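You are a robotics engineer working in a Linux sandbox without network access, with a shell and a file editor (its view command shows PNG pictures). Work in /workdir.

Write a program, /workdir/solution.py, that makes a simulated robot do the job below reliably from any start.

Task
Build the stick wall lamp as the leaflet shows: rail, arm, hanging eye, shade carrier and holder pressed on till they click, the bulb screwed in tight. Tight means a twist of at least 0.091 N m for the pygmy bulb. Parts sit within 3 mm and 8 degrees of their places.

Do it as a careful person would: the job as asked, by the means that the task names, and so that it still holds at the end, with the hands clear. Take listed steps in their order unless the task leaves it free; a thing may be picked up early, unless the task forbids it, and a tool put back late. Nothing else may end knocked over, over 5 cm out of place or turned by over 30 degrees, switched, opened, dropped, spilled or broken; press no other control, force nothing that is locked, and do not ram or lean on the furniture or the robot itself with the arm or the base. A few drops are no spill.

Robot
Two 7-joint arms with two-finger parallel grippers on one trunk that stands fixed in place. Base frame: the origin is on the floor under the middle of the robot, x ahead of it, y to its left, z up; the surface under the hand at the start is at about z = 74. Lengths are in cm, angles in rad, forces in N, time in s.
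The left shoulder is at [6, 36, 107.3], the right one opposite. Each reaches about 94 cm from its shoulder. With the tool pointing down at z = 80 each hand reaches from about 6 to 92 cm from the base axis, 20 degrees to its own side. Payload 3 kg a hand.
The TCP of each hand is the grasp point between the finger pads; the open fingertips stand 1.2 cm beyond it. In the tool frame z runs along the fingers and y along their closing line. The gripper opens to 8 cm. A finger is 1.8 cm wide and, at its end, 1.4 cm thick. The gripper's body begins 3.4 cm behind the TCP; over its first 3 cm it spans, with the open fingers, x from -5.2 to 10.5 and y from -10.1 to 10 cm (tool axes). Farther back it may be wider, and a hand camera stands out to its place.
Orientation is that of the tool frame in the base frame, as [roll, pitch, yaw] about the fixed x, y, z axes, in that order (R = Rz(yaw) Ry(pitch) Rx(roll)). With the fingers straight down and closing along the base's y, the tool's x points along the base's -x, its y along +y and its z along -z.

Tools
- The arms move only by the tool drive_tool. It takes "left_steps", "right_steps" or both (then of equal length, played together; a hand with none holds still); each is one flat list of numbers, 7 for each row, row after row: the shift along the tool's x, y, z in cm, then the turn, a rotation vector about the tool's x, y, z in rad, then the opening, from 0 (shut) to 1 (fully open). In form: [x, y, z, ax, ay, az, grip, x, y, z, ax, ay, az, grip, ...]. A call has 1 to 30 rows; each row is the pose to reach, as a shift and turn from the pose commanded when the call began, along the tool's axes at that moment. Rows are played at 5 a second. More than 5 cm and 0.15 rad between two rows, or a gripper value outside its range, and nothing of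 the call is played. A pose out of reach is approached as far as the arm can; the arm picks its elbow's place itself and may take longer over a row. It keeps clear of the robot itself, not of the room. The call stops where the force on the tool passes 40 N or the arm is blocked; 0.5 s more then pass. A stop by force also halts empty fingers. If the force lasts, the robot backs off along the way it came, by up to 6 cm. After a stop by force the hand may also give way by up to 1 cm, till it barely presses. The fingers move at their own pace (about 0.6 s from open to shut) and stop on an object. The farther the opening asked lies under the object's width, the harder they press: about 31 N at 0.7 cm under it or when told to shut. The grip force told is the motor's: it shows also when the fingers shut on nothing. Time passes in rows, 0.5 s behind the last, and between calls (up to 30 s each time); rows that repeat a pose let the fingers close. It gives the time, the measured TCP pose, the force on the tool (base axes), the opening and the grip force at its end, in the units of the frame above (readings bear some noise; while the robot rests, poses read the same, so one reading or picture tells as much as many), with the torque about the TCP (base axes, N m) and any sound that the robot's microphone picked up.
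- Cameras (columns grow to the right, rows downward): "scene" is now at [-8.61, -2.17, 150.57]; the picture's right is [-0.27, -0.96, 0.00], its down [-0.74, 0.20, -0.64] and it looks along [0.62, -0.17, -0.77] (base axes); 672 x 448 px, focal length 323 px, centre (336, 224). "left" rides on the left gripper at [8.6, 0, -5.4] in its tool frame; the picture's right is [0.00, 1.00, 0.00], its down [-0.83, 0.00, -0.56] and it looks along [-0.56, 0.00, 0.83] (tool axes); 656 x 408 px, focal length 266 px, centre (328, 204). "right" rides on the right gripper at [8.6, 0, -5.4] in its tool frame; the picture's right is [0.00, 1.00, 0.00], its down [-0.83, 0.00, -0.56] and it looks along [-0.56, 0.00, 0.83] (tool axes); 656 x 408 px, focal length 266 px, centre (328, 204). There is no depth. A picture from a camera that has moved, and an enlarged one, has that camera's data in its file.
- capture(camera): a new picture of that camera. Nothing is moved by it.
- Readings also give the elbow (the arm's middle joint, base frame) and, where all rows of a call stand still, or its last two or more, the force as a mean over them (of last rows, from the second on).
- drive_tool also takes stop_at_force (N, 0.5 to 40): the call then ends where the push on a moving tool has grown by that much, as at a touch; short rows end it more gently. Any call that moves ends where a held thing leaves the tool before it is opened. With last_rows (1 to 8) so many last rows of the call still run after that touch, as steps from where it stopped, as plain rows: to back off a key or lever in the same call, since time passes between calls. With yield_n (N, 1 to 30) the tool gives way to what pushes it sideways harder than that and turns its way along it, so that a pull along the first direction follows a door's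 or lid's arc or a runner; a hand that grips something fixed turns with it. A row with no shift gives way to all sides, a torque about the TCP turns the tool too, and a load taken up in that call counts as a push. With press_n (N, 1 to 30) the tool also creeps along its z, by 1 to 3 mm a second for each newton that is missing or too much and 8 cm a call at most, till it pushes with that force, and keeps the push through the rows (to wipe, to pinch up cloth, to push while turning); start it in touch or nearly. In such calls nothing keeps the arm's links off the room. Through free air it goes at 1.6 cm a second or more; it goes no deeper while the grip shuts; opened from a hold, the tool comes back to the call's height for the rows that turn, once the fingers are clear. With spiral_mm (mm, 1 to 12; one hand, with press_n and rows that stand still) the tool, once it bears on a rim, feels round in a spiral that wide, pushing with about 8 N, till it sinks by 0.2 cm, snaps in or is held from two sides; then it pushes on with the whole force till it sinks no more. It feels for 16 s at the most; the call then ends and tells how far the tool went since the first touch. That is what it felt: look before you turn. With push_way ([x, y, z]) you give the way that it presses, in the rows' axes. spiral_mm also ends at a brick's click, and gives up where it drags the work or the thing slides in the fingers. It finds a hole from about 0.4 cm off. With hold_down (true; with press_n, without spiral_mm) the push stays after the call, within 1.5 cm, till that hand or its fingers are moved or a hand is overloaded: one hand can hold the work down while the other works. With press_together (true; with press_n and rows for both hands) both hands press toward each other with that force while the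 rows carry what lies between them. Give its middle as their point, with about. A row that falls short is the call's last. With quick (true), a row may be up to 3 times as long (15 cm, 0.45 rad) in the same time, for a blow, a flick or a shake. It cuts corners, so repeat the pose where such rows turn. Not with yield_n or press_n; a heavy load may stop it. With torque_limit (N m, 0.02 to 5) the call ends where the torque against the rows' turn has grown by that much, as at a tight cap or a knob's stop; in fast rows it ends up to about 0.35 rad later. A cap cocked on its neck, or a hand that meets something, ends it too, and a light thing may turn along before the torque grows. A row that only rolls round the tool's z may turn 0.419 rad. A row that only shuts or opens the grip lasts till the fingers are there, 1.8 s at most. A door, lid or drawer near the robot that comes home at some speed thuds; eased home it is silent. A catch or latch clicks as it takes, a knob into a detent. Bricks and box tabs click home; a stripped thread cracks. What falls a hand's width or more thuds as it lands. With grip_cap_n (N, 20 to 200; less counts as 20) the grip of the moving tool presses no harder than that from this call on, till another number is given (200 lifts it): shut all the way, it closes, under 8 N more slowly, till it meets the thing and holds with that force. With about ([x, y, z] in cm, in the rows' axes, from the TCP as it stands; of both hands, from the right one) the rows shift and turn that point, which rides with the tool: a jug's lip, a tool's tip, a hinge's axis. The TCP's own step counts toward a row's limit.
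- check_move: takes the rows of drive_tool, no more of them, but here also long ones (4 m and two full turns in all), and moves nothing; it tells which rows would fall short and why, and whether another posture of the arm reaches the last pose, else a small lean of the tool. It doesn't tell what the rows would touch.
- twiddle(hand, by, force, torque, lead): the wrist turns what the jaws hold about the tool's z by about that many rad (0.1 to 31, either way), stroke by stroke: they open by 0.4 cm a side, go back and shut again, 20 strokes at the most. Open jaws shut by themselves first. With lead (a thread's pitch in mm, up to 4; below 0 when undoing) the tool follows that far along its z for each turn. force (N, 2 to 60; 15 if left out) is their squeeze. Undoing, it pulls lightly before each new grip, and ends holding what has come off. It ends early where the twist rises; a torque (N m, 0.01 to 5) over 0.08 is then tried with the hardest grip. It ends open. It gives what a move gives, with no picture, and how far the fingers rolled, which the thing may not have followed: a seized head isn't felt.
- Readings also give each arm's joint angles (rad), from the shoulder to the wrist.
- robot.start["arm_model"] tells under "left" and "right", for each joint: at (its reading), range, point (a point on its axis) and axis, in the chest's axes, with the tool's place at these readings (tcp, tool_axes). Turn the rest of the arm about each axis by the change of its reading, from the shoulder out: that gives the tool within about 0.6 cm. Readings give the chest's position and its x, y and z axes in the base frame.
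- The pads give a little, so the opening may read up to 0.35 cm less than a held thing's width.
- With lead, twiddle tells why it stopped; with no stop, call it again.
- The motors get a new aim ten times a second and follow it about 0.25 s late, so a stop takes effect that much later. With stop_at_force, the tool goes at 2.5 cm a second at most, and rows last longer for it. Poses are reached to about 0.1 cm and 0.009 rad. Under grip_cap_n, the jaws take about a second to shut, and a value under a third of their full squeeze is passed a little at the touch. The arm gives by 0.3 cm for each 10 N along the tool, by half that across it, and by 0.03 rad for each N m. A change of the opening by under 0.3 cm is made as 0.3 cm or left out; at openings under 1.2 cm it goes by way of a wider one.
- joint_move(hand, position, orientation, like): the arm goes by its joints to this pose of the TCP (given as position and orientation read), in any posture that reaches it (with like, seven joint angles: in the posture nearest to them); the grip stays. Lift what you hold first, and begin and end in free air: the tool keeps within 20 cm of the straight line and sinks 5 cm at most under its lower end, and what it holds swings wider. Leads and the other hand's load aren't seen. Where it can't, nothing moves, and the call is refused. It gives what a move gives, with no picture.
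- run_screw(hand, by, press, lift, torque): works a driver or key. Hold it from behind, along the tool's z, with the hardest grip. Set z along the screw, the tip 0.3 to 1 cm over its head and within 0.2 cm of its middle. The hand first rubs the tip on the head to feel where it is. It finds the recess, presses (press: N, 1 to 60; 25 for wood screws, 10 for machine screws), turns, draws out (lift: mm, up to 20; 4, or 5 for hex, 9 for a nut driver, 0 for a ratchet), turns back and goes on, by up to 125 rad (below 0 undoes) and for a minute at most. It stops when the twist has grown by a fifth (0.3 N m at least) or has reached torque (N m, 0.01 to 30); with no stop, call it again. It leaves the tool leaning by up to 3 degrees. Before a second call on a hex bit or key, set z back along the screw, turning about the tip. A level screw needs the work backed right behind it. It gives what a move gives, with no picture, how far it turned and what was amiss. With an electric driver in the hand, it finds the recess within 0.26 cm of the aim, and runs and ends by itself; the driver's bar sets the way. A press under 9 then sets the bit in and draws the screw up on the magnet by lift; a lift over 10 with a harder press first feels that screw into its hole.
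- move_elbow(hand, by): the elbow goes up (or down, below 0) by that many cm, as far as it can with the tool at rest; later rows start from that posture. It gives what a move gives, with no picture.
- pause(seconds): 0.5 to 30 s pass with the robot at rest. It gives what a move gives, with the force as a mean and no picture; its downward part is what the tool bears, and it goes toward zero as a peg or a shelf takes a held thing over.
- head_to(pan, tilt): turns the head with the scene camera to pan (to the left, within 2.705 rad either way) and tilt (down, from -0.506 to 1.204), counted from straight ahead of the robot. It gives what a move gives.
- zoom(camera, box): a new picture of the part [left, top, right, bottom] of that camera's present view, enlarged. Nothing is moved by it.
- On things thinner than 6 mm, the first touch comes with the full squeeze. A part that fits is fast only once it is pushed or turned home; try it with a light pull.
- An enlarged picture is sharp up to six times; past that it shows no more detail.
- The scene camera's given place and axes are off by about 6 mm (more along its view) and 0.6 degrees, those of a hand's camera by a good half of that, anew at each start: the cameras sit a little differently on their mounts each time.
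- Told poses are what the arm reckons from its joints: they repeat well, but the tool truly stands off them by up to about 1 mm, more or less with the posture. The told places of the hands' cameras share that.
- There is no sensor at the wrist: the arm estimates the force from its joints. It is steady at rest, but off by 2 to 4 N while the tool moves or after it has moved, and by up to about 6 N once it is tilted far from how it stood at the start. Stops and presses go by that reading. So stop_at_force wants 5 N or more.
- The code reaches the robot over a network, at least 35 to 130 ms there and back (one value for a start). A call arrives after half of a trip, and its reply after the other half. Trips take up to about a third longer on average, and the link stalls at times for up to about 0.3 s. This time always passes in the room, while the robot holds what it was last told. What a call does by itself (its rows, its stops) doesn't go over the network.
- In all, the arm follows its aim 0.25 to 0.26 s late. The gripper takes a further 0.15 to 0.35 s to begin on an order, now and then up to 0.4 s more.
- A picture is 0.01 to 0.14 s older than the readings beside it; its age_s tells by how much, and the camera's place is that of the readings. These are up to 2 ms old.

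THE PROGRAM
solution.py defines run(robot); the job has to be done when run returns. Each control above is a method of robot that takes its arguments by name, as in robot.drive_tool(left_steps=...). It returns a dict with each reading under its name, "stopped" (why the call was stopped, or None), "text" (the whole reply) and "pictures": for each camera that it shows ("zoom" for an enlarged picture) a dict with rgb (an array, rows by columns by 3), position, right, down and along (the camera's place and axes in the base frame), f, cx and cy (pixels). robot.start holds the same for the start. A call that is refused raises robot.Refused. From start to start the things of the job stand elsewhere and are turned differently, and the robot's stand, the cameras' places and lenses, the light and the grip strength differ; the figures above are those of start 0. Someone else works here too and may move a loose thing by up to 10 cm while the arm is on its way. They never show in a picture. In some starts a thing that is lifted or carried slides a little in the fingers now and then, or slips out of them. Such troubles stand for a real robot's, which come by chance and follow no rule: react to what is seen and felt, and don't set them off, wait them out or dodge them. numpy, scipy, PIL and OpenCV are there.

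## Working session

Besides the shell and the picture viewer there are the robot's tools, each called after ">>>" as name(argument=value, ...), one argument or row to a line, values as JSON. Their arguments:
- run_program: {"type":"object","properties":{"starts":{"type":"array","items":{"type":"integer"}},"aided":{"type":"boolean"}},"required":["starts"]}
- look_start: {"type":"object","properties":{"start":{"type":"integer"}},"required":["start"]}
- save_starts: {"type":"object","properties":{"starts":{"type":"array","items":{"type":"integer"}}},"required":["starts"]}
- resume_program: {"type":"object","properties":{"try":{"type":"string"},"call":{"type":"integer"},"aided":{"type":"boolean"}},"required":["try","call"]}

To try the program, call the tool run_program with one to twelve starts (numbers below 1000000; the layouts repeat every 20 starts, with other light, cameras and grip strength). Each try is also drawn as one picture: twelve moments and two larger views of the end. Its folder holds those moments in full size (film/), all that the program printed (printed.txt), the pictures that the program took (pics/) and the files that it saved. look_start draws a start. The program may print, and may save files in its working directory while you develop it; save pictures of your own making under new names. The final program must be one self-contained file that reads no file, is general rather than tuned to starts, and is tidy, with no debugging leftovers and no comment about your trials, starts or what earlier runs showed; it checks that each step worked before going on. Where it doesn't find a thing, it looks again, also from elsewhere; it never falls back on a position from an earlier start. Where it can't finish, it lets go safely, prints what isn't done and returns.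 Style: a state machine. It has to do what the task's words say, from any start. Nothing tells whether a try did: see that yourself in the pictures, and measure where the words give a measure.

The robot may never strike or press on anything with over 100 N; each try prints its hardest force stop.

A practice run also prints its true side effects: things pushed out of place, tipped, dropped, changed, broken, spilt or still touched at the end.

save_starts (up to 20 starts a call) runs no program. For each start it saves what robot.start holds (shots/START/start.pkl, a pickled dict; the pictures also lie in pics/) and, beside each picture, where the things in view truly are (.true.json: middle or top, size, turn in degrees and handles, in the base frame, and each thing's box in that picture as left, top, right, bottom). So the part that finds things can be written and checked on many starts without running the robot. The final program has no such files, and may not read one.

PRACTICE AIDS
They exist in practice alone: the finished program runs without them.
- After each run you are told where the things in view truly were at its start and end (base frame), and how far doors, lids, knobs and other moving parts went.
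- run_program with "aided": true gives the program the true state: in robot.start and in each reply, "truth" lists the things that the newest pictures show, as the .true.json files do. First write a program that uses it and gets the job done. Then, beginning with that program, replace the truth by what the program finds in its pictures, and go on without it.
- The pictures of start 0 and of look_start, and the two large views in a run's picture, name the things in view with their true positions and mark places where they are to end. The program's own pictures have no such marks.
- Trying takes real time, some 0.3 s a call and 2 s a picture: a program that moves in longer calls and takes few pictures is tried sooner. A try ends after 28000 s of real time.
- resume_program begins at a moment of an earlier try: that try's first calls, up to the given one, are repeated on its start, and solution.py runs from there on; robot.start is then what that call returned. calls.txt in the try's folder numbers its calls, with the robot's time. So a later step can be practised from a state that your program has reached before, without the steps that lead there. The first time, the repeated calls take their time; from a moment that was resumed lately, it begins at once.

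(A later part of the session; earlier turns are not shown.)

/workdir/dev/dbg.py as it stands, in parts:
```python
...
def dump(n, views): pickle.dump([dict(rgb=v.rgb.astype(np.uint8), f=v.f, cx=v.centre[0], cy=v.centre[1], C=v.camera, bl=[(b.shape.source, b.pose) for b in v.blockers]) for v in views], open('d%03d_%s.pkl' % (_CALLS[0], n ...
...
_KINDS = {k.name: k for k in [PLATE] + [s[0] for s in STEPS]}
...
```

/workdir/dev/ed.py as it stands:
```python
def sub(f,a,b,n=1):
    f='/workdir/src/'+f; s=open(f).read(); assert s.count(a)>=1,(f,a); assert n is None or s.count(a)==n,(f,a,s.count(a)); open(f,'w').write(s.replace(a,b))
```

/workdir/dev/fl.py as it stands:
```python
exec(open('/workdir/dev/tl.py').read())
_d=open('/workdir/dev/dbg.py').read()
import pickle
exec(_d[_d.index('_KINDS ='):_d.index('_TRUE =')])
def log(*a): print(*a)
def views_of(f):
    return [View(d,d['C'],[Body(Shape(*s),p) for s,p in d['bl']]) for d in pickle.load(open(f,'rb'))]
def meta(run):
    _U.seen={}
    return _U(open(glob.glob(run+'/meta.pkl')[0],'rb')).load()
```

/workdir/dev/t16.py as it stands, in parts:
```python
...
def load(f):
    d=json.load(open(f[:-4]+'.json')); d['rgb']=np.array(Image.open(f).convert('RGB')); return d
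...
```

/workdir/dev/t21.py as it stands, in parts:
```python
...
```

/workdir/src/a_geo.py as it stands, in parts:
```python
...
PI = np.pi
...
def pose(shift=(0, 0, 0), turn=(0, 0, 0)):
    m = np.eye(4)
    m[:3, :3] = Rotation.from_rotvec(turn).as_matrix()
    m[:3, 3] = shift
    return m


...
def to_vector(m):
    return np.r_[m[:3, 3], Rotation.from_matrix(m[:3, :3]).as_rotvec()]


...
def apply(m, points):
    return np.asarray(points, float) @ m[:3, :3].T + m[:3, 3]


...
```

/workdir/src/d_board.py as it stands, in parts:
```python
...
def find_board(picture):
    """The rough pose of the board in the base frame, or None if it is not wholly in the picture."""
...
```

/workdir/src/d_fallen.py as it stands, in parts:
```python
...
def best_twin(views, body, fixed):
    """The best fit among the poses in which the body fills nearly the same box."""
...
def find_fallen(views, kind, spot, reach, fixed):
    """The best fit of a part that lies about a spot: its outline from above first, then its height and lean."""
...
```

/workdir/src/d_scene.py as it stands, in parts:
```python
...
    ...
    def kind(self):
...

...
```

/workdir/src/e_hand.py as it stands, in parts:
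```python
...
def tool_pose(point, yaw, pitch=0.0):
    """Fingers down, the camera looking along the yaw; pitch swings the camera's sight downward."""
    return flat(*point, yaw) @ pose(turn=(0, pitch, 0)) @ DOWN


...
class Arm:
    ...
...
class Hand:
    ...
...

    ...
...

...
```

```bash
        rest = raised(rest, -apply(rest, np.vstack(shape.corners))[:, 2].min())
        found = []
        for yaw in np.linspace(0, 2 * PI, int(13 * shape.radius), endpoint=False):
            found += search([top], Body(shape, flat(*spot, yaw) @ rest, axes=pose(spot)), shifts, 0.2, keep=2)
        outlines += sorted(found, key=lambda outline: -outline[0])[:12]
    step = 0.4 / shape.radius
    leans = lattice([0], [0], span(1.25, 0.25), span(0.4, step), span(0.4, step), [0])
    starts = []
    for _, at in outlines:
        middle = apply(at, shape.middle)
        sight = pose(middle) @ aligning(Z, top.camera[:3, 3] - middle)
        starts += search(views, Body(shape, at, axes=sight), leans, 0.2, fixed, keep=1)
    fits = [Body(shape, at, FREE_PLAY) for _, at in sorted(starts, key=lambda start: -start[0])]
    fits = [fit for fit in fits if not overlaps(fit, fixed)][:10]
    for fit in fits:
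        refine(views, [fit], fixed, (0.35, 0.25, 0.15, 0.1, 0.06))
    return max((fit for fit in fits if not overlaps(fit, fixed)), key=lambda fit: fit.evidence, default=None)


DBG = []


E
cat > src/d_scene.py <<'E'
# ---------------------------------------------------------------------------- what is known of the work

LEVEL_PLAY = (1, 1, 0.03, 0, 0, 0.2)


@dataclass(eq=False)
class Item:
    """A part that lies about, on its stand or not."""
    kind: Kind
    pose: np.ndarray
    stored: bool

    def body(self):
        return Body(self.kind.stored if self.stored else self.kind.shape, self.pose)

    def fitted(self, views, reach, fixed=()):
        """Its best fit to the views, if it has been shifted and turned on the level."""
        shape = self.body().shape
        body = Body(shape, self.pose, LEVEL_PLAY, pose(apply(self.pose, shape.middle)))
        turn = min(0.4, 2 * reach / np.linalg.norm(np.ptp(apply(self.pose, shape.bounds()), axis=0)[:2]))
        return locate(views, body, (reach, reach, 0, 0, 0, turn), fixed)


@dataclass(eq=False)
class Scene:
    plate: np.ndarray = None                       # the pose of the back plate
    lamp: Shape = PLATE.shape                      # the plate with all that is on it
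    placed: dict = field(default_factory=dict)     # for the steps that are done, the part's pose on the plate
    items: list = field(default_factory=list)
    stands: list = field(default_factory=list)     # the stands that are empty
    last_seen: np.ndarray = field(default_factory=lambda: np.zeros(3))

    @property
    def undone(self):
        return [step for step in range(len(STEPS)) if step not in self.placed]

    @property
    def kind(self):
        return STEPS[self.undone[0]][0]

    @property
    def home(self):
        return self.plate @ pose(STEPS[self.undone[0]][1])

    def homes(self):
        return [self.home @ flat(0, 0, 0, 2 * PI * k / self.kind.turns) for k in range(self.kind.turns)]

    def nearest_home(self, at):
        return min(self.homes(), key=lambda home: apart(home, at)[1])

    def built(self, steps):
        """The plate with the parts of these steps.  Braces may lean, so their edges are left out."""
        groups = [list(group) for group in PLATE.shape.source]
        for step in steps:
            kind = STEPS[step][0]
            more = [[apply(self.placed[step], solid) for solid in group] for group in kind.shape.source]
            for group, added in zip(groups, ([], [], more[0], []) if kind is BRACE else more):
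                group += added
        return Shape(*groups)

    def note(self, step, at):
        """Notes where a step's part sits on the plate, or with None that it does not."""
        self.placed = {k: m for k, m in {**self.placed, step: at}.items() if m is not None}
        self.lamp = self.built(self.placed)

    def remove(self, item):
        self.items.remove(item)
        self.last_seen = item.pose[:3, 3]
        if item.stored:
            self.stands.append(Body(Shape(blanks=item.kind.stand), item.pose))

    def bodies(self, but=None):
        bodies = [item.body() for item in self.items if item is not but] + self.stands
        if but is not None and but.stored:
            bodies.append(Body(Shape(blanks=but.kind.stand), but.pose))
        return bodies + ([] if self.plate is None else [Body(self.lamp, self.plate)])

    def fit_lamp(self, views, reach, about, fixed=(), shape=None):
        """The lamp's best fit to the views, which show it about the given point."""
        level = flat(*self.plate[:2, 3], 0, yaw_of(self.plate))
        lamp = Body(shape or self.lamp, level, (1, 1, 0.1, 0.003, 0.003, 0.2), pose(about))
        return locate(views, lamp, (reach, reach, 0, 0, 0, reach / 8), fixed)

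    def fit_region(self):
        """Points that bound what has to be seen to fit the present part."""
        r = self.kind.sight
        return apply(self.home, box(-4, 3, -2, 2, 0, 11) if self.kind is ARM else box(-r, r, -r / 2, r / 2, -1, 3.5))


def distance_to(points, bodies, limit):
    least = limit
    for body in bodies:
        local = apply(inverse(body.pose), points)
        near = ((local > body.shape.low - least) & (local < body.shape.high + least)).all(1)
        if near.any():
            least = min(least, body.shape.distance(local[near]).min())
        if least <= 0:
            break
    return least


def clearance(points, bodies, limit=5.0):
    """The least distance of the points from the bodies, the board, the table and the leaflet's side of it."""
    y, z = points[:, 1], points[:, 2]
    board = np.maximum(z, (np.abs(points[:, :2]) - BOARD).max(1))
    leaflet = np.maximum(BOARD[1] + 1.5 + 0.3 * z - y, z - 26)
    return distance_to(points, bodies, min(limit, board.min(), z.min() + BOARD_THICKNESS, leaflet.min()))


E
cat > src/e_hand.py <<'E'
# ---------------------------------------------------------------------------- the hands

DOWN = pose(turn=(0, PI, 0))
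OPEN = 8.0


class Trouble(Exception):
    """Something did not go as planned."""


def tool_pose(point, yaw, pitch=0.0):
    """Fingers down, the camera looking along the yaw; pitch swings the camera's sight downward."""
    return flat(*point, yaw) @ pose(turn=(0, pitch, 0)) @ DOWN


class Link:
    """The robot's controls, with the newest readings and the clicks that were heard."""

    def __init__(self, robot):
        self.robot, self.readings, self.clicks = robot, dict(robot.start), 0

    def __call__(self, control, **arguments):
        try:
            reply = getattr(self.robot, control)(**arguments)
        except self.robot.Refused as refusal:
            raise Trouble(f"{control} was refused: {refusal}") from refusal
        if "left_position" in reply:
            self.readings = reply
        self.clicks += str(reply.get("heard")).count("snap")
        return reply

    def settle(self):
        self("pause", seconds=0.6)


class Arm:
    """An arm's joints, to tell which poses (in the base frame) it holds with ease."""

    def __init__(self, start, side):
        model = start["arm_model"][side]
        chest = axes_at(start["chest position"], *unit(np.array(start["chest axes"])[1:]))
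        self.rest = np.array(model["at"])
        self.axes, self.points = unit(np.array(model["axis"]) @ chest[:3, :3].T), apply(chest, model["point"])
        self.tool = chest @ axes_at(model["tcp"], *unit(np.array(model["tool_axes"])[1:]))
        self.low, self.high = np.array(model["range"]).T + [[0.08], [-0.08]]
        self.low[[3, 5]] = 0.3, 0.2       # a straight elbow or wrist would flip over
        self.easy = np.r_[self.rest[:6], (self.low[6] + self.high[6]) / 2]

    def forward(self, angles):
        """For rows of joint angles: the tool's poses, and the joints' axes and places."""
        m, step = np.tile(np.eye(4), (2, len(angles), 1, 1))
        axes, points = [], []
        for axis, point, turn in zip(self.axes, self.points, (angles - self.rest).T):
            axes.append(m[:, :3, :3] @ axis)
            points.append(m[:, :3, :3] @ point + m[:, :3, 3])
            step[:, :3, :3] = Rotation.from_rotvec(np.outer(turn, axis)).as_matrix()
            step[:, :3, 3] = point - step[:, :3, :3] @ point
            m = m @ step
        return m @ self.tool, np.stack(axes, 1), np.stack(points, 1)

    def solve(self, goals):
        """Joint angles for the goals, and their strain: about 1 at ease, infinite out of reach."""
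        angles = np.tile(self.easy, (len(goals), 1))
        for weight in np.r_[np.full(30, 0.1), np.zeros(8)]:
            tools, axes, points = self.forward(angles)
            turn = Rotation.from_matrix(goals[:, :3, :3] @ tools[:, :3, :3].transpose(0, 2, 1)).as_rotvec()
            miss = np.c_[(goals - tools)[:, :3, 3] / 30, turn][..., None]
            rates = np.concatenate([np.cross(axes, tools[:, None, :3, 3] - points) / 30, axes], 2)
            tight = np.exp((self.low - angles) / 0.25) - np.exp((angles - self.high) / 0.25)
            pull = weight * (0.5 * (self.easy - angles) + 3 * tight)[..., None]
            back = rates.transpose(0, 2, 1)
            step = (pull + rates @ np.linalg.solve(back @ rates + 0.003 * np.eye(6), miss - back @ pull))[..., 0]
            step /= np.maximum(1, np.abs(step).max(1, keepdims=True) / 0.3)
            angles = (angles + step).clip(self.low, self.high)
        strain = 4 * np.abs(tight).sum(1) + 0.15 * ((angles - self.easy) ** 2).sum(1)
        return angles, np.where(np.abs(miss).max((1, 2)) < 0.01, strain, np.inf)


class Hand:
    def __init__(self, link, side, scene):
        self.link, self.side, self.scene = link, side, scene
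        self.arm = Arm(link.readings, side)
        self.sign = 1 if side == "left" else -1
        self.partner = None
        self.board = np.eye(4)       # the board in the base frame, as this arm reckons
        self.offset = np.eye(4)      # the camera's true pose against its told one
        self.aim = self.reading()    # the pose last commanded, in the base frame
        self.opening = self.gap
        self.load = None             # what it holds, as a body in the tool frame
        picture = link.readings["pictures"][side]
        self.mount = inverse(self.aim) @ camera_pose(picture)
        self.lens = {key: picture[key] for key in ("rgb", "f", "cx", "cy")}

    # ---- readings

    def reading(self):
        m = pose(self.link.readings[self.side + "_position"])
        m[:3, :3] = Rotation.from_euler("xyz", self.link.readings[self.side + "_orientation"]).as_matrix()
        return m

    @property
    def tool(self):
        return inverse(self.board) @ self.reading()

    @property
    def held(self):
        """The pose of what it holds."""
        return self.tool @ self.load.pose

    @property
    def gap(self):
        return self.link.readings[self.side + "_finger_gap"]

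    @property
    def angles(self):
        return np.array(self.link.readings[self.side + "_joint angles"])

    @property
    def push(self):
        """The force with which the tool bears down."""
        return self.link.readings[self.side + "_force"][2]

    def body(self):
        return Body(hand_shape(self.gap), self.tool)

    def swing(self, tool):
        """The tool's yaw from this hand's middle posture, counted outward."""
        middle = PI / 2 - 0.6 * self.sign
        across = tool[:3, 1]
        return -self.sign * ((np.arctan2(-across[0], across[1]) - middle + PI) % (2 * PI) - PI)

    def solve(self, goals):
        return self.arm.solve(self.board @ np.reshape(goals, (-1, 4, 4)))

    def strain(self, goals):
        return self.solve(goals)[1] if len(goals) else np.zeros(0)

    # ---- plain moves

    def rows(self, steps):
        return [float(x) for step in steps for x in (*step, np.clip(self.opening / OPEN, 0, 1))]

    def play(self, steps, **options):
        """Plays rows, given as vectors from the commanded pose, and keeps track of that pose."""
        reply = self.link("drive_tool", **{self.side + "_steps": self.rows(steps)}, **options)
        self.aim = self.reading() if reply["stopped"] else self.aim @ from_vector(steps[-1])
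        if self.load and ("left the tool" in str(reply["stopped"]) or self.gap < 0.08):
            self.scene.last_seen, self.load = self.held[:3, 3], None
            raise Trouble(f"the {self.scene.kind.name} slipped out of the {self.side} hand")
        return reply

    def move(self, goal, speed=3.0, **options):
        """Goes straight to a pose, gently at both ends, at about `speed` cm a row."""
        while True:
            way = to_vector(inverse(self.aim) @ self.board @ goal)
            count = max(1, int(np.ceil(max(np.linalg.norm(way[:3]) / speed, np.linalg.norm(way[3:]) / 0.09))))
            shares = (1 - np.cos(np.linspace(0, PI, min(count, 29) + 2)[1:])) / 2 * min(1, 29 / count)
            reply = self.play(np.outer(shares, way), **options)
            if reply["stopped"] or count <= 29:
                break
        distance, angle = apart(self.aim, self.reading())
        self.aim = between(self.aim, self.reading(), 1.0 if distance > 0.15 or angle > 0.015 else 0.3)
        return reply

    def go(self, goal, speed=3.0):
        """A move through free air, which has to arrive."""
        for _ in range(2):
            stopped = self.move(goal, speed)["stopped"]
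            distance, angle = apart(self.tool, goal)
            if stopped:
                raise Trouble(f"the {self.side} hand was stopped: {stopped}")
            if distance < 0.3 and angle < 0.03:
                return
        raise Trouble(f"the {self.side} hand fell short by {distance:.1f} cm and {angle:.2f} rad")

    def feel(self, shift, force, pace=0.25):
        """Shifts the tool along the board's axes till it meets the force.  Tells whether it did."""
        way = np.r_[(inverse(self.aim) @ self.board)[:3, :3] @ shift, 0, 0, 0]
        count = int(np.clip(np.ceil(np.linalg.norm(shift) / pace), 1, 30))
        return bool(self.play(np.outer(np.arange(1, count + 1) / count, way), stop_at_force=force)["stopped"])

    def creep(self, goal):
        """Goes the last bit of a way by feel.  Tells how far short of the goal it met something twice."""
        for _ in range(2):
            if not self.feel(goal[:3, 3] - self.tool[:3, 3], 8, 0.4):
                return 0.0
        return apart(goal, self.tool)[0]

    def relax(self):
        """Takes back whatever the tool is pushed beyond where it stands."""
        if apart(self.aim, self.reading())[0] > 0.15:
            self.play(np.outer((0.4, 0.8, 1), to_vector(inverse(self.aim) @ self.reading())))

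    def set_gap(self, gap, squeeze=200):
        self.opening = min(gap, OPEN)
        self.play(np.zeros((2, 6)), grip_cap_n=squeeze)

    def let_go(self, room=0.4):
        self.load = None
        self.set_gap(self.gap + 2 * room)

    def reaches(self, *goals):
        steps = [to_vector(inverse(self.aim) @ self.board @ goal) for goal in goals]
        reply = self.link("check_move", **{self.side + "_steps": self.rows(steps)})
        return not reply.get(self.side + " hand would fall short")

    # ---- ways round the things on the board

    def room_check(self, margin):
        """A function that tells whether the hand and its load keep a distance on a straight way."""
        points = hand_points(self.gap)
        if self.load:
            points = np.vstack([points, apply(self.load.pose, surface_points(self.load.shape.corners))])
        bodies, partner = self.scene.bodies(), [self.partner.body()]
        if self.partner.load:
            partner.append(Body(self.partner.load.shape, self.partner.held))

        def room(at):
            cloud = apply(at, points)
            return min(clearance(cloud, bodies, margin + 0.1), distance_to(cloud, partner, margin + 1.1) - 1)

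        def free(a, b, least=None):
            least = min(room(a), 0.6) - 0.4 if least is None else least
            count = 2 + int(apart(a, b)[0] + 12 * apart(a, b)[1])
            return all(room(between(a, b, share)) > least for share in np.linspace(0, 1, count))

        return free

    def route(self, goal, margin):
        """Stops on a way up, across and down, as low as the things about allow; None if there is none."""
        start, free = self.tool, self.room_check(margin)
        halfway = []
        if apart(start, goal)[1] > 1.5:
            middle = (self.angles + self.solve(goal)[0]) / 2
            halfway = [inverse(self.board) @ self.arm.forward(middle)[0][0]]
        for height in np.arange(max(start[2, 3], goal[2, 3]), 50, 1.5):
            stops = [raised(end, height - end[2, 3]) for end in (start, *halfway, goal)]
            if halfway:
                stops[1][:3, 3] = (stops[0] + stops[2])[:3, 3] / 2
            if all(free(a, b, margin) for a, b in zip(stops, stops[1:])):
                return [*stops, goal] if free(start, stops[0]) and free(stops[-1], goal, 0.2) else None
        return None

    def follow(self, stops):
        for stop in stops:
            if apart(stop, self.tool)[0] > 0.3 or apart(stop, self.tool)[1] > 0.02:
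                self.go(stop, 2.0 if stop is stops[-1] else 3.0)

    def travel_to_any(self, goals, margin=2.0):
        """Goes to the first of the goals that can be reached, and tells which that is; else None."""
        goals = list(goals)
        for goal, strain in zip(goals, self.strain(goals)):
            stops = self.route(goal, margin) if strain < np.inf else None
            if stops and self.reaches(*stops):
                self.follow(stops)
                return goal
        return None

    def travel(self, goal, margin=2.0):
        stops = self.route(goal, margin)
        if not stops or not self.reaches(*stops):
            raise Trouble(f"no free way for the {self.side} hand")
        self.follow(stops)

    def park(self):
        """Goes high to its own side, by its joints if the wrist has flipped over."""
        goal = tool_pose((-26 * self.sign, -4, 32), PI / 2 - 0.6 * self.sign)
        if self.travel_to_any([goal]) is not None and self.angles[5] > 0:
            return
        self.move(raised(self.tool, max(0, 38 - self.tool[2, 3])), 1.0, stop_at_force=12)
        if self.tool[2, 3] < 30:
            raise Trouble(f"the {self.side} hand cannot rise")
        high = self.board @ raised(goal, 6)
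        self.link("joint_move", hand=self.side, position=high[:3, 3].tolist(), like=self.solve(raised(goal, 6))[0][0].tolist(),
                  orientation=Rotation.from_matrix(high[:3, :3]).as_euler("xyz").tolist())
        self.aim = self.reading()

    # ---- the camera

    def facing(self, point, distance, yaw, pitch):
        """The tool pose at which the camera has the point in the middle of its picture."""
        tool = tool_pose((0, 0, 0), yaw, pitch)
        tool[:3, 3] = point - apply(tool @ self.mount, (0, 0, distance))
        return tool

    def look_down_on(self, point, turn, pitch):
        """Takes the camera to a place high over a point, about as asked.  Tells whether there was one."""
        tallest = max([apply(b.pose, b.shape.bounds())[:, 2].max() for b in self.scene.bodies()], default=0)
        distance = 29 + max(0, tallest - 12)
        changes = ((0, 1), (0.2, 1), (0.2, 0.7), (0.4, 1), (0.4, 0.7), (-0.2, 1), (-0.2, 0.7))
        goals = [self.facing(point, distance, PI / 2 + turn * share * self.sign, pitch - less) for less, share in changes]
        if self.travel_to_any(goals) is None:
            return False
        self.link.settle()
        return True

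    def view(self, picture):
        fingers = Body(Shape(blanks=palm_boxes()[:2] + finger_boxes(self.gap)), self.tool)
        return View(picture, inverse(self.board) @ camera_pose(picture) @ self.offset, [fingers, self.partner.body()])

    def look(self, points):
        """An enlarged picture that takes in these points."""
        whole = View(self.lens, self.tool @ self.mount @ self.offset)
        pixels = whole.project(np.asarray(points, float))[0].clip(0, whole.size)
        half = whole.size / 2 * np.clip((np.ptp(pixels, axis=0) / whole.size).max(), 1 / 6, 1)
        centre = ((pixels.min(0) + pixels.max(0)) / 2).clip(half, whole.size - half)
        corners = [int(round(x)) for x in (*(centre - half), *(centre + half))]
        return self.view(self.link("zoom", camera=self.side, box=corners)["pictures"]["zoom"])

    def look_round(self, points):
        """Enlarged pictures of the points from several sides."""
        return [self.look(points) for turn, pitch in ((0.0, 0.0), (0.9, 0.1), (-0.5, 0.6), (-1.5, 0.0))
                if self.look_down_on(points.mean(0), turn, pitch)]

    def scan(self):
        """Wide views of this hand's half of the board, which also calibrate its camera."""
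        told, views, misfit = [], [], np.inf
        for x, turn, pitch in ((23, 0.0, 0.0), (23, 0.8, 0.15), (13, -0.5, 0.6), (18, -1.4, 0.1)):
            if self.look_down_on((-x * self.sign, 0, 0), turn, pitch):
                picture = self.link("capture", camera=self.side)["pictures"][self.side]
                view = self.view(picture)
                if register(view, rough=not views):
                    told.append(camera_pose(picture))
                    views.append(view)
                    self.board, self.offset, misfit = calibrate(told, [v.camera for v in views], self.board)
        log('calib', self.side, len(views), to_vector(self.board), to_vector(self.offset), misfit)
        if len(views) < 3 or misfit > 12:
            raise Trouble("the board's grid was not made out")
        return views


E
cat > src/e_plan.py <<'E'
# ---------------------------------------------------------------------------- choosing grasps

STAND_OFF = 13.0     # from how far a hand comes straight in to a part that the other one holds


@dataclass(eq=False)
class Grasp:
    pose: np.ndarray     # the tool in the part's frame
    width: float         # the fingers' gap on the part
    opening: float       # their gap before
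    cost: float = 0.0


@dataclass(eq=False)
class Hold:
    """A hand that has the part in a grasp, with the part at a pose."""
    hand: Hand
    grasp: Grasp
    at: np.ndarray
    cost: float = 0.0

    @property
    def tool(self):
        return self.at @ self.grasp.pose


@dataclass(eq=False)
class Plan:
    """How a part is picked up and put in; if the hands differ, where one gives it to the other."""
    pick: Hold
    seat: Hold
    meeting: np.ndarray = None


@lru_cache(None)
def fitting_grasps(kind):
    """The grasps in which a part can be put into its place."""
    return [Grasp(tool_pose(kind.grip, 2 * PI * k / kind.grips, lean), kind.width,
                  min(OPEN, kind.width + 2 * kind.room), 1.5 * abs(lean) + 2 * lean ** 2)
            for k in range(kind.grips) for lean in span(kind.lean, 0.15) if abs(lean) < kind.lean + 0.01]


@lru_cache(None)
def other_grasps(kind):
    """Grasps at the part's pinches, from all sides; the deeper between the fingers the better."""
    outline = kind.shape.at[::max(1, len(kind.shape.at) // 300)]
    palm, grasps = Shape(blanks=palm_boxes(0.3)), []
    for (point, line, width), side, depth in itertools.product(kind.pinches, (1, -1), (0, 0.45, 0.8, 1.08)):
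        line = side * unit(np.array(line, float))
        for turn in np.arange(24) * PI / 12:
            tool = backed(axes_at(point, line, X if abs(line[2]) > 0.9 else Z if not line[2] else Y) @ pose(turn=turn * Y), depth)
            local = apply(inverse(tool), outline)
            beside = (np.abs(local[:, 0]) < 1.1) & (local[:, 2] < 1.2) & (np.abs(local[:, 1]) > width / 2 + 0.2)
            if not beside.any() and not palm.holds(local).any():
                grasps.append(Grasp(tool, width, min(OPEN, width + 1.0), 1 + 1.5 * depth ** 2))
    return grasps


def tightness(grasp, way, bodies):
    """A cost for how closely the open hand passes things at these tool poses; infinite if it would touch."""
    room = 1.3
    for tool in way:
        if clearance(apply(raised(tool, 0.1), finger_points(grasp.opening)), bodies, 0.2) < 0.13:
            return np.inf
        room = clearance(apply(tool, PALM_POINTS), bodies, room)
        if room < 0.05:
            return np.inf
    return 3 * (1.3 - room)


def feasible(holds, way, bodies):
    """Those of the holds that have room along a way and are within reach, cheapest first."""
    costs = {}
    for hold in holds:
        key = (hold.grasp.opening, *hold.tool.round(2).ravel())
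        if key not in costs:
            costs[key] = tightness(hold.grasp, way(hold.tool), bodies)
        hold.cost += hold.grasp.cost + costs[key] + 0.25 * abs(hold.hand.swing(hold.tool) - 0.8)
    for hand in {hold.hand for hold in holds}:
        mine = [hold for hold in holds if hold.hand is hand and hold.cost < np.inf]
        for hold, strain in zip(mine, hand.strain([hold.tool for hold in mine])):
            hold.cost += 0.3 * strain
    return sorted((hold for hold in holds if hold.cost < np.inf), key=lambda hold: hold.cost)


def picks(hands, item, grasps):
    bodies = hands[0].scene.bodies(item)
    holds = [Hold(hand, grasp, item.pose, 2.0 * (hand.sign * item.pose[0, 3] > 0) + 2 * (1 + down))
             for grasp in grasps for down in [(item.pose @ grasp.pose)[2, 2]] if down < -0.45 for hand in hands]
    return feasible(holds, lambda tool: [backed(tool, back) for back in (0, 2, 4.5)], bodies)


def seats(hands, item=None):
    scene = hands[0].scene
    homes = scene.homes()
    holds = [Hold(hand, grasp, min(homes, key=lambda home: abs(hand.swing(home @ grasp.pose) - 0.8)))
             for grasp in fitting_grasps(scene.kind) for hand in hands]
    return feasible(holds, lambda tool: [raised(tool, up) for up in (0, 2, 4)], scene.bodies(item))


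def pass_each_other(a, b):
    """Whether either hand can come and go while the other holds the part."""
    if a.pose[:3, 2] @ b.pose[:3, 2] > 0.3:
        return False
    for moving, still in ((a, b), (b, a)):
        other = [Body(hand_shape(still.width), still.pose)]
        for back in (0, 1.5, 3, 6, 9):
            if distance_to(apply(backed(moving.pose, back), hand_points(moving.opening)), other, 0.3) < 0.25:
                return False
    return True


def meetings(giver, taker, shape):
    """Poses of the part over the board at which both hands hold it with ease, the best first."""
    turns = Rotation.random(1500, random_state=0).as_matrix()
    giving, taking = (turns @ hold.grasp.pose[:3, 2] for hold in (giver, taker))
    uncrossed = giver.hand.sign * unit(giving - taking)[:, 0] > 0.5
    turns = turns[(giving[:, 2] < 0.1) & (taking[:, 2] < 0.1) & uncrossed]
    places = lattice((-17, -4, 15), (-7,), (15, 22, 32))
    poses = np.tile(np.eye(4), (len(places), len(turns), 1, 1))
    poses[..., :3, :3] = turns
    poses[..., :3, 3] = places[:, None] - turns @ shape.middle
    poses = poses.reshape(-1, 4, 4)
    if not len(poses):
        return
    solved = [hold.hand.solve(poses @ hold.grasp.pose) for hold in (giver, taker)]
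    cost = solved[0][1] + solved[1][1] + 0.15 * poses[:, 2, 3]
    bodies = giver.hand.scene.bodies()

    def has_room(hold, angles, at):
        tools = [backed(at @ hold.grasp.pose, back) for back in (0, STAND_OFF / 2, STAND_OFF)]
        joints = apply(inverse(hold.hand.board), hold.hand.arm.forward(angles[None])[2][0, 3:])
        return (all(clearance(apply(tool, hand_points(OPEN)), bodies, 2.6) > 2.5 for tool in tools)
                and clearance(joints, bodies, 10) > 9 and hold.hand.strain(tools[-1:])[0] < np.inf)

    for k in np.argsort(cost)[:min(150, np.isfinite(cost).sum())]:
        if all(has_room(hold, angles[k], poses[k]) for hold, (angles, _) in zip((giver, taker), solved)):
            yield poses[k]


def direct_plans(picking, seating):
    by_grasp = {(seat.hand, seat.grasp): seat for seat in seating}
    plans = [Plan(pick, by_grasp[pick.hand, pick.grasp]) for pick in picking if (pick.hand, pick.grasp) in by_grasp]
    return sorted(plans, key=lambda plan: plan.pick.cost + plan.seat.cost)


def relay_plans(picking, seating, shape):
    """Plans in which one hand picks the part up and the other takes it over."""
    pairs = sorted(((pick, seat) for pick in picking for seat in seating if pick.hand is not seat.hand),
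                   key=lambda pair: pair[0].cost + pair[1].cost)
    passing = (pair for pair in pairs[:20000] if pass_each_other(pair[0].grasp, pair[1].grasp))
    for pick, seat in itertools.islice(passing, 12):
        for meeting in itertools.islice(meetings(pick, seat, shape), 2):
            yield Plan(pick, seat, meeting)


E
cat > dev/t21.py <<'E'
exec(open('/workdir/dev/fl.py').read())
import os
class L:
    def __init__(s,st): s.readings=st
def world(s,B,step,fallen=None):
    st=pickle.load(open('/workdir/shots/%d/start.pkl'%(s%20),'rb')); sc=Scene(); l=L(st)
    H=[Hand(l,x,sc) for x in ('left','right')]; H[0].partner,H[1].partner=H[1],H[0]
    for h in H: h.board=B[h.side]
    sc.plate=flat(0,2)
    P=[(-20.5,-8.5),(-18.5,7.5),(-18.5,.5),(-29,6),(-30,-4.5),(19,-7.5),(19,4.5),(29.5,-7.5),(29.5,5.5)]
    its=[Item(k,flat(*p,k.stand_z),True) for (k,_),p in zip(STEPS,P)]; sc.items=list(its)
    for k in range(step): sc.remove(its[k]); sc.placed[k]=pose(STEPS[k][1])
    sc.lamp=sc.built(sc.placed)
    it=its[step]
    if fallen is not None:
        sc.remove(it); it=Item(it.kind,fallen,False); sc.items.append(it)
    return sc,H,it
def desc(h): return '%s c%.1f lean %.2f sw %.2f'%(h.hand.side,h.cost,np.arccos(min(1,-h.tool[2,2])),h.hand.swing(h.tool))
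if __name__=='__main__' and sys.argv[1]=='nom':
  for s in map(int,sys.argv[2:]):
    st=pickle.load(open('/workdir/shots/%d/start.pkl'%(s%20),'rb')); b=find_board(st['pictures']['scene'])
    for step in range(9):
        sc,H,it=world(s,dict(left=b,right=b),step); t0=time.time()
        p=picks(H,it,fitting_grasps(it.kind)); q=seats(H,it); D=direct_plans(p,q)
        print(s,it.kind.name,len(p),len(q),len(D),D and (desc(D[0].pick),desc(D[0].seat)),'%.1fs'%(time.time()-t0))
E
mv src/f_job.py /tmp/f_job_old.py; sed -i 's/if isinstance(o, (Body, Item, Progress))/if isinstance(o, (Body, Item, Scene))/' dev/dbg.py; python3 dev/t21.py nom 2 7
```

```text
2 rail 14 18 11 ('left c1.7 lean 0.30 sw 0.97', 'left c1.1 lean 0.30 sw 0.97') 0.1s
2 brace 31 38 26 ('left c1.2 lean 0.15 sw 0.97', 'left c0.6 lean 0.15 sw 0.97') 0.1s
2 brace 39 39 35 ('left c0.3 lean 0.00 sw 0.97', 'left c0.3 lean 0.00 sw 0.97') 0.2s
2 arm 20 28 20 ('left c0.2 lean 0.00 sw 0.97', 'left c0.2 lean 0.00 sw 0.97') 0.1s
2 hanging eye 24 6 4 ('left c1.5 lean 0.30 sw 0.97', 'left c1.1 lean 0.30 sw 0.97') 0.1s
2 shade carrier 18 80 16 ('right c3.9 lean 0.15 sw 0.97', 'right c0.5 lean 0.15 sw 0.97') 0.2s
2 holder 67 312 66 ('right c0.8 lean 0.00 sw 1.76', 'right c0.3 lean 0.00 sw 0.19') 0.7s
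2 bulb 14 32 14 ('right c1.2 lean 0.00 sw 0.19', 'right c0.2 lean 0.00 sw 0.97') 0.1s
2 shade 108 224 108 ('right c0.4 lean 0.00 sw 0.58', 'right c0.2 lean 0.00 sw 0.97') 0.4s
7 rail 8 19 4 ('right c2.9 lean 0.30 sw 0.97', 'right c0.9 lean 0.30 sw 0.97') 0.1s
7 brace 31 41 30 ('left c1.5 lean 0.15 sw 0.97', 'left c0.6 lean 0.15 sw 0.97') 0.1s
7 brace 34 41 34 ('left c1.0 lean 0.15 sw 0.97', 'left c0.7 lean 0.15 sw 0.97') 0.2s
7 arm 19 28 19 ('left c0.8 lean 0.00 sw 0.97', 'left c0.5 lean 0.00 sw 0.97') 0.1s
7 hanging eye 17 5 3 ('left c2.3 lean 0.30 sw 0.97', 'left c2.1 lean 0.30 sw 0.97') 0.1s
7 shade carrier 22 88 22 ('right c4.6 lean 0.15 sw 0.97', 'right c0.5 lean 0.15 sw 0.97') 0.2s
7 holder 129 328 125 ('right c1.0 lean 0.15 sw 0.19', 'right c0.6 lean 0.15 sw 0.19') 0.7s
7 bulb 13 32 13 ('left c2.6 lean 0.00 sw 0.19', 'left c0.3 lean 0.00 sw 0.97') 0.1s
7 shade 147 224 147 ('right c0.9 lean 0.00 sw 0.58', 'right c0.2 lean 0.00 sw 0.97') 0.4s
```

```bash
cd /workdir; cat > dev/t22.py <<'E'
import sys; sys.argv=['x','no']
exec(open('/workdir/dev/t21.py').read())
for s in (7,8,11,2):
    st=pickle.load(open('/workdir/shots/%d/start.pkl'%(s%20),'rb')); b=find_board(st['pictures']['scene']); print(s,to_vector(b), st['chest position'])
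    for step,k in ((0,0),(7,1)):
        sc,H,it=world(s,dict(left=b,right=b),step); h=H[k]
        G=[it.pose@tool_pose(it.kind.grip,y,p) for y,p in (((0,0),(0,.3)) if k==0 else ((PI,0),(2.4,0)))]
        q,c=h.solve(G); print(it.kind.name,(b@G[0])[:3,3],'\n',np.c_[q,c], h.arm.easy)
E
python3 dev/t22.py; grep -h -A1 'short' runs/027_start{7,8,11}/printed.txt | cut -c1-260 | head -20
```

```text
7 [44.457 -1.674 75.9    0.     0.    -1.56 ] [0.01, 0.01, 107.31]
rail [35.732 18.732 78.15 ] 
 [[ 0.064  0.228  0.304  2.829 -0.621  0.2   -0.581    inf]
 [ 0.218  0.235  0.296  2.709 -0.764  0.483 -0.32   3.024]] [ 0.063 -0.353  0.082  2.516  0.034  0.977 -0.785]
bulb [ 37.281 -31.254  80.3  ] 
 [[ 0.218  0.065 -0.058  2.957  0.033  0.2   -1.454    inf]
 [ 0.269  0.065 -0.102  2.957  0.059  0.2   -0.731    inf]] [ 0.408  0.054  0.074  1.925 -0.005  1.163 -0.785]
8 [46.13  -2.094 75.9   -0.    -0.    -1.614] [-0.0, -0.0, 107.3]
rail [38.524 18.754 78.15 ] 
 [[ 0.082  0.258  0.282  2.766 -0.51   0.2   -0.753    inf]
 [ 0.231  0.267  0.251  2.648 -0.775  0.492 -0.401  2.638]] [ 0.144 -0.324  0.143  2.497  0.055  0.966 -0.785]
bulb [ 37.361 -31.242  80.3  ] 
 [[ 0.139  0.066  0.009  2.957 -0.005  0.2   -1.374    inf]
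 [ 0.199  0.066 -0.042  2.957  0.024  0.2   -0.653    inf]] [ 0.293  0.047  0.082  2.074 -0.004  1.02  -0.785]
11 [45.184  0.793 75.9   -0.    -0.    -1.63 ] [-0.01, 0.0, 107.32]
rail [37.901 21.756 78.15 ] 
 [[ 0.022  0.23   0.262  2.82  -0.537  0.2   -0.819    inf]
 [ 0.148  0.237  0.256  2.706 -0.862  0.457 -0.403  3.16 ]] [ 0.086 -0.418  0.099  2.624  0.05   0.934 -0.785]
bulb [ 35.965 -28.216  80.3  ] 
 [[ 0.224  0.054  0.026  2.957 -0.013  0.2   -1.249    inf]
 [ 0.279  0.055 -0.021  2.957  0.012  0.2   -0.524    inf]] [ 0.358  0.108  0.097  2.127 -0.013  0.907 -0.785]
2 [ 60.654 -15.347  75.9    -0.     -0.     -1.646] [0.01, 0.0, 107.29]
rail [53.714  5.732 78.15 ] 
 [[ 0.396  0.56   0.155  2.137 -0.187  0.457 -0.951  1.76 ]
 [ 0.551  0.603  0.064  2.001 -0.441  0.745 -0.682  0.719]] [ 0.371 -0.059  0.085  2.1    0.005  1.101 -0.785]
bulb [ 50.965 -44.202  80.3  ] 
 [[-0.245  0.302  0.055  2.529 -0.053  0.312 -1.638  3.549]
 [-0.115  0.302 -0.057  2.529  0.055  0.312 -0.974  3.436]] [ 0.067 -0.32   0.081  2.454  0.03   1.006 -0.785]
   short [-26.     -4.     30.     -1.466   2.779   0.   ] [-1.663, 0.49, 2.244, 2.379, 2.85, -0.572, -3.297]
   check row 1 (row 1: joint 5, 6 at its end (1 is at the shoulder); short by 6.9 cm and 0.628 rad; another posture of the arm reaches the last pose)
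Traceback (most recent call last):
--
    raise Trouble(f"the {self.side} hand fell short by {distance:.1f} cm and {angle:.2f} rad")
<run_path>.Trouble: the left hand fell short by 7.0 cm and 0.63 rad
--------------------------------------------------------------------------------------------------------------------------------------------------------------------------------------------------------------------------------------------------------------------
--
   short [-26.     -4.     30.     -1.466   2.779   0.   ] [-1.555, 0.492, 2.126, 2.328, 2.847, -0.571, -3.37]
   check row 1 (row 1: joint 5, 6 at its end (1 is at the shoulder); short by 7.3 cm and 0.646 rad; another posture of the arm reaches the last pose)
Traceback (most recent call last):
--
    raise Trouble(f"the {self.side} hand fell short by {distance:.1f} cm and {angle:.2f} rad")
<run_path>.Trouble: the left hand fell short by 7.4 cm and 0.65 rad
--------------------------------------------------------------------------------------------------------------------------------------------------------------------------------------------------------------------------------------------------------------------
--
   short [-26.     -4.     30.     -1.466   2.779   0.   ] [-1.665, 0.541, 2.171, 2.379, 2.859, -0.572, -3.437]
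   check row 1 (row 1: joint 5, 6 at its end (1 is at the shoulder); short by 7.6 cm and 0.646 rad; another posture of the arm reaches the last pose)
Traceback (most recent call last):
--
```

```bash
cd /workdir; cat > /tmp/e.py <<'E'
exec(open('/workdir/dev/ed.py').read())
sub('e_hand.py','''        self.low[[3, 5]] = 0.3, 0.2       # a straight elbow or wrist would flip over
''','''        self.low[3] = 0.5       # the arm never stretches quite straight
''')
sub('e_hand.py','self.angles[5] > 0:','abs(self.angles[4]) < 1.8:')
sub('e_hand.py','''        self.low, self.high = np.array(model["range"]).T + [[0.08], [-0.08]]''','''        self.low, self.high = np.array(model["range"]).T + [[0.04], [-0.04]]''')
E
python3 /tmp/e.py; python3 dev/t21.py nom 7 11 | cut -c1-130
cat > dev/t23.py <<'E'
exec(open('/workdir/dev/fl.py').read())
out=[]
rng=np.random.default_rng(0)
for s in (21,22,23,24,25,26):
    run='/workdir/runs/028_start%d'%s
    M,now,B=meta(run)
    for c,t,p in M:
        kind=[k for n,k in _KINDS.items() if t['name'].endswith(n)][0]
        V=views_of(run+'/d%03d_near.pkl'%c)
        spot=np.r_[p[:2],0.6*(abs(p[0])<10.6 and abs(p[1]-2)<5.5)]
        fit=find_fallen(V,kind,spot,1.0,[]); fit=best_twin(V,fit,[])
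        if np.linalg.norm(apply(fit.pose,kind.shape.middle)-p)<.5: out.append((s,kind.name,fit.pose,B))
pickle.dump(out,open('/workdir/dev/fallen.pkl','wb')); print(len(out))
E
sed -i "s/exec(_d\[_d.index('_KINDS ='):_d.index('_TRUE =')\])/Progress=type('Progress',(),{}); exec(_d[_d.index('_KINDS ='):_d.index('_TRUE =')])/" dev/fl.py; python3 dev/t23.py
```

```text
7 rail 13 20 10 ('left c1.6 lean 0.30 sw 0.97', 'left c0.9 lean 0.30 sw 0.97') 0.1s
7 brace 31 41 30 ('left c1.2 lean 0.15 sw 0.97', 'left c0.4 lean 0.15 sw 0.97') 0.1s
7 brace 35 41 35 ('left c0.4 lean 0.00 sw 0.97', 'left c0.2 lean 0.00 sw 0.97') 0.2s
7 arm 19 28 19 ('left c0.3 lean 0.00 sw 0.97', 'left c0.2 lean 0.00 sw 0.97') 0.1s
7 hanging eye 21 6 4 ('left c1.5 lean 0.30 sw 0.97', 'left c1.0 lean 0.30 sw 0.97') 0.1s
7 shade carrier 25 88 25 ('right c3.9 lean 0.00 sw 0.97', 'right c0.1 lean 0.00 sw 0.97') 0.2s
7 holder 136 352 136 ('right c0.6 lean 0.00 sw 1.76', 'right c0.3 lean 0.00 sw 0.19') 0.7s
7 bulb 27 32 27 ('right c1.4 lean 0.00 sw 0.19', 'right c0.1 lean 0.00 sw 0.97') 0.1s
7 shade 157 224 157 ('right c0.4 lean 0.00 sw 0.58', 'right c0.1 lean 0.00 sw 0.97') 0.4s
11 rail 12 20 9 ('left c1.5 lean 0.30 sw 0.97', 'left c0.9 lean 0.30 sw 0.97') 0.1s
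11 brace 29 40 29 ('left c1.2 lean 0.15 sw 0.97', 'left c0.4 lean 0.15 sw 0.97') 0.1s
11 brace 33 40 33 ('left c0.3 lean 0.00 sw 0.97', 'left c0.2 lean 0.00 sw 0.97') 0.2s
11 arm 18 28 18 ('left c0.3 lean 0.00 sw 0.97', 'left c0.2 lean 0.00 sw 0.97') 0.1s
11 hanging eye 20 4 4 ('left c1.4 lean 0.30 sw 0.97', 'left c1.0 lean 0.30 sw 0.97') 0.1s
11 shade carrier 26 88 26 ('right c3.8 lean 0.00 sw 0.97', 'right c0.1 lean 0.00 sw 0.97') 0.2s
11 holder 138 352 138 ('right c0.5 lean 0.00 sw 1.76', 'right c0.2 lean 0.00 sw 0.19') 0.7s
11 bulb 27 32 27 ('right c1.4 lean 0.00 sw 0.19', 'right c0.1 lean 0.00 sw 0.97') 0.1s
11 shade 179 224 179 ('right c0.4 lean 0.00 sw 0.58', 'right c0.1 lean 0.00 sw 0.97') 0.4s
54
```

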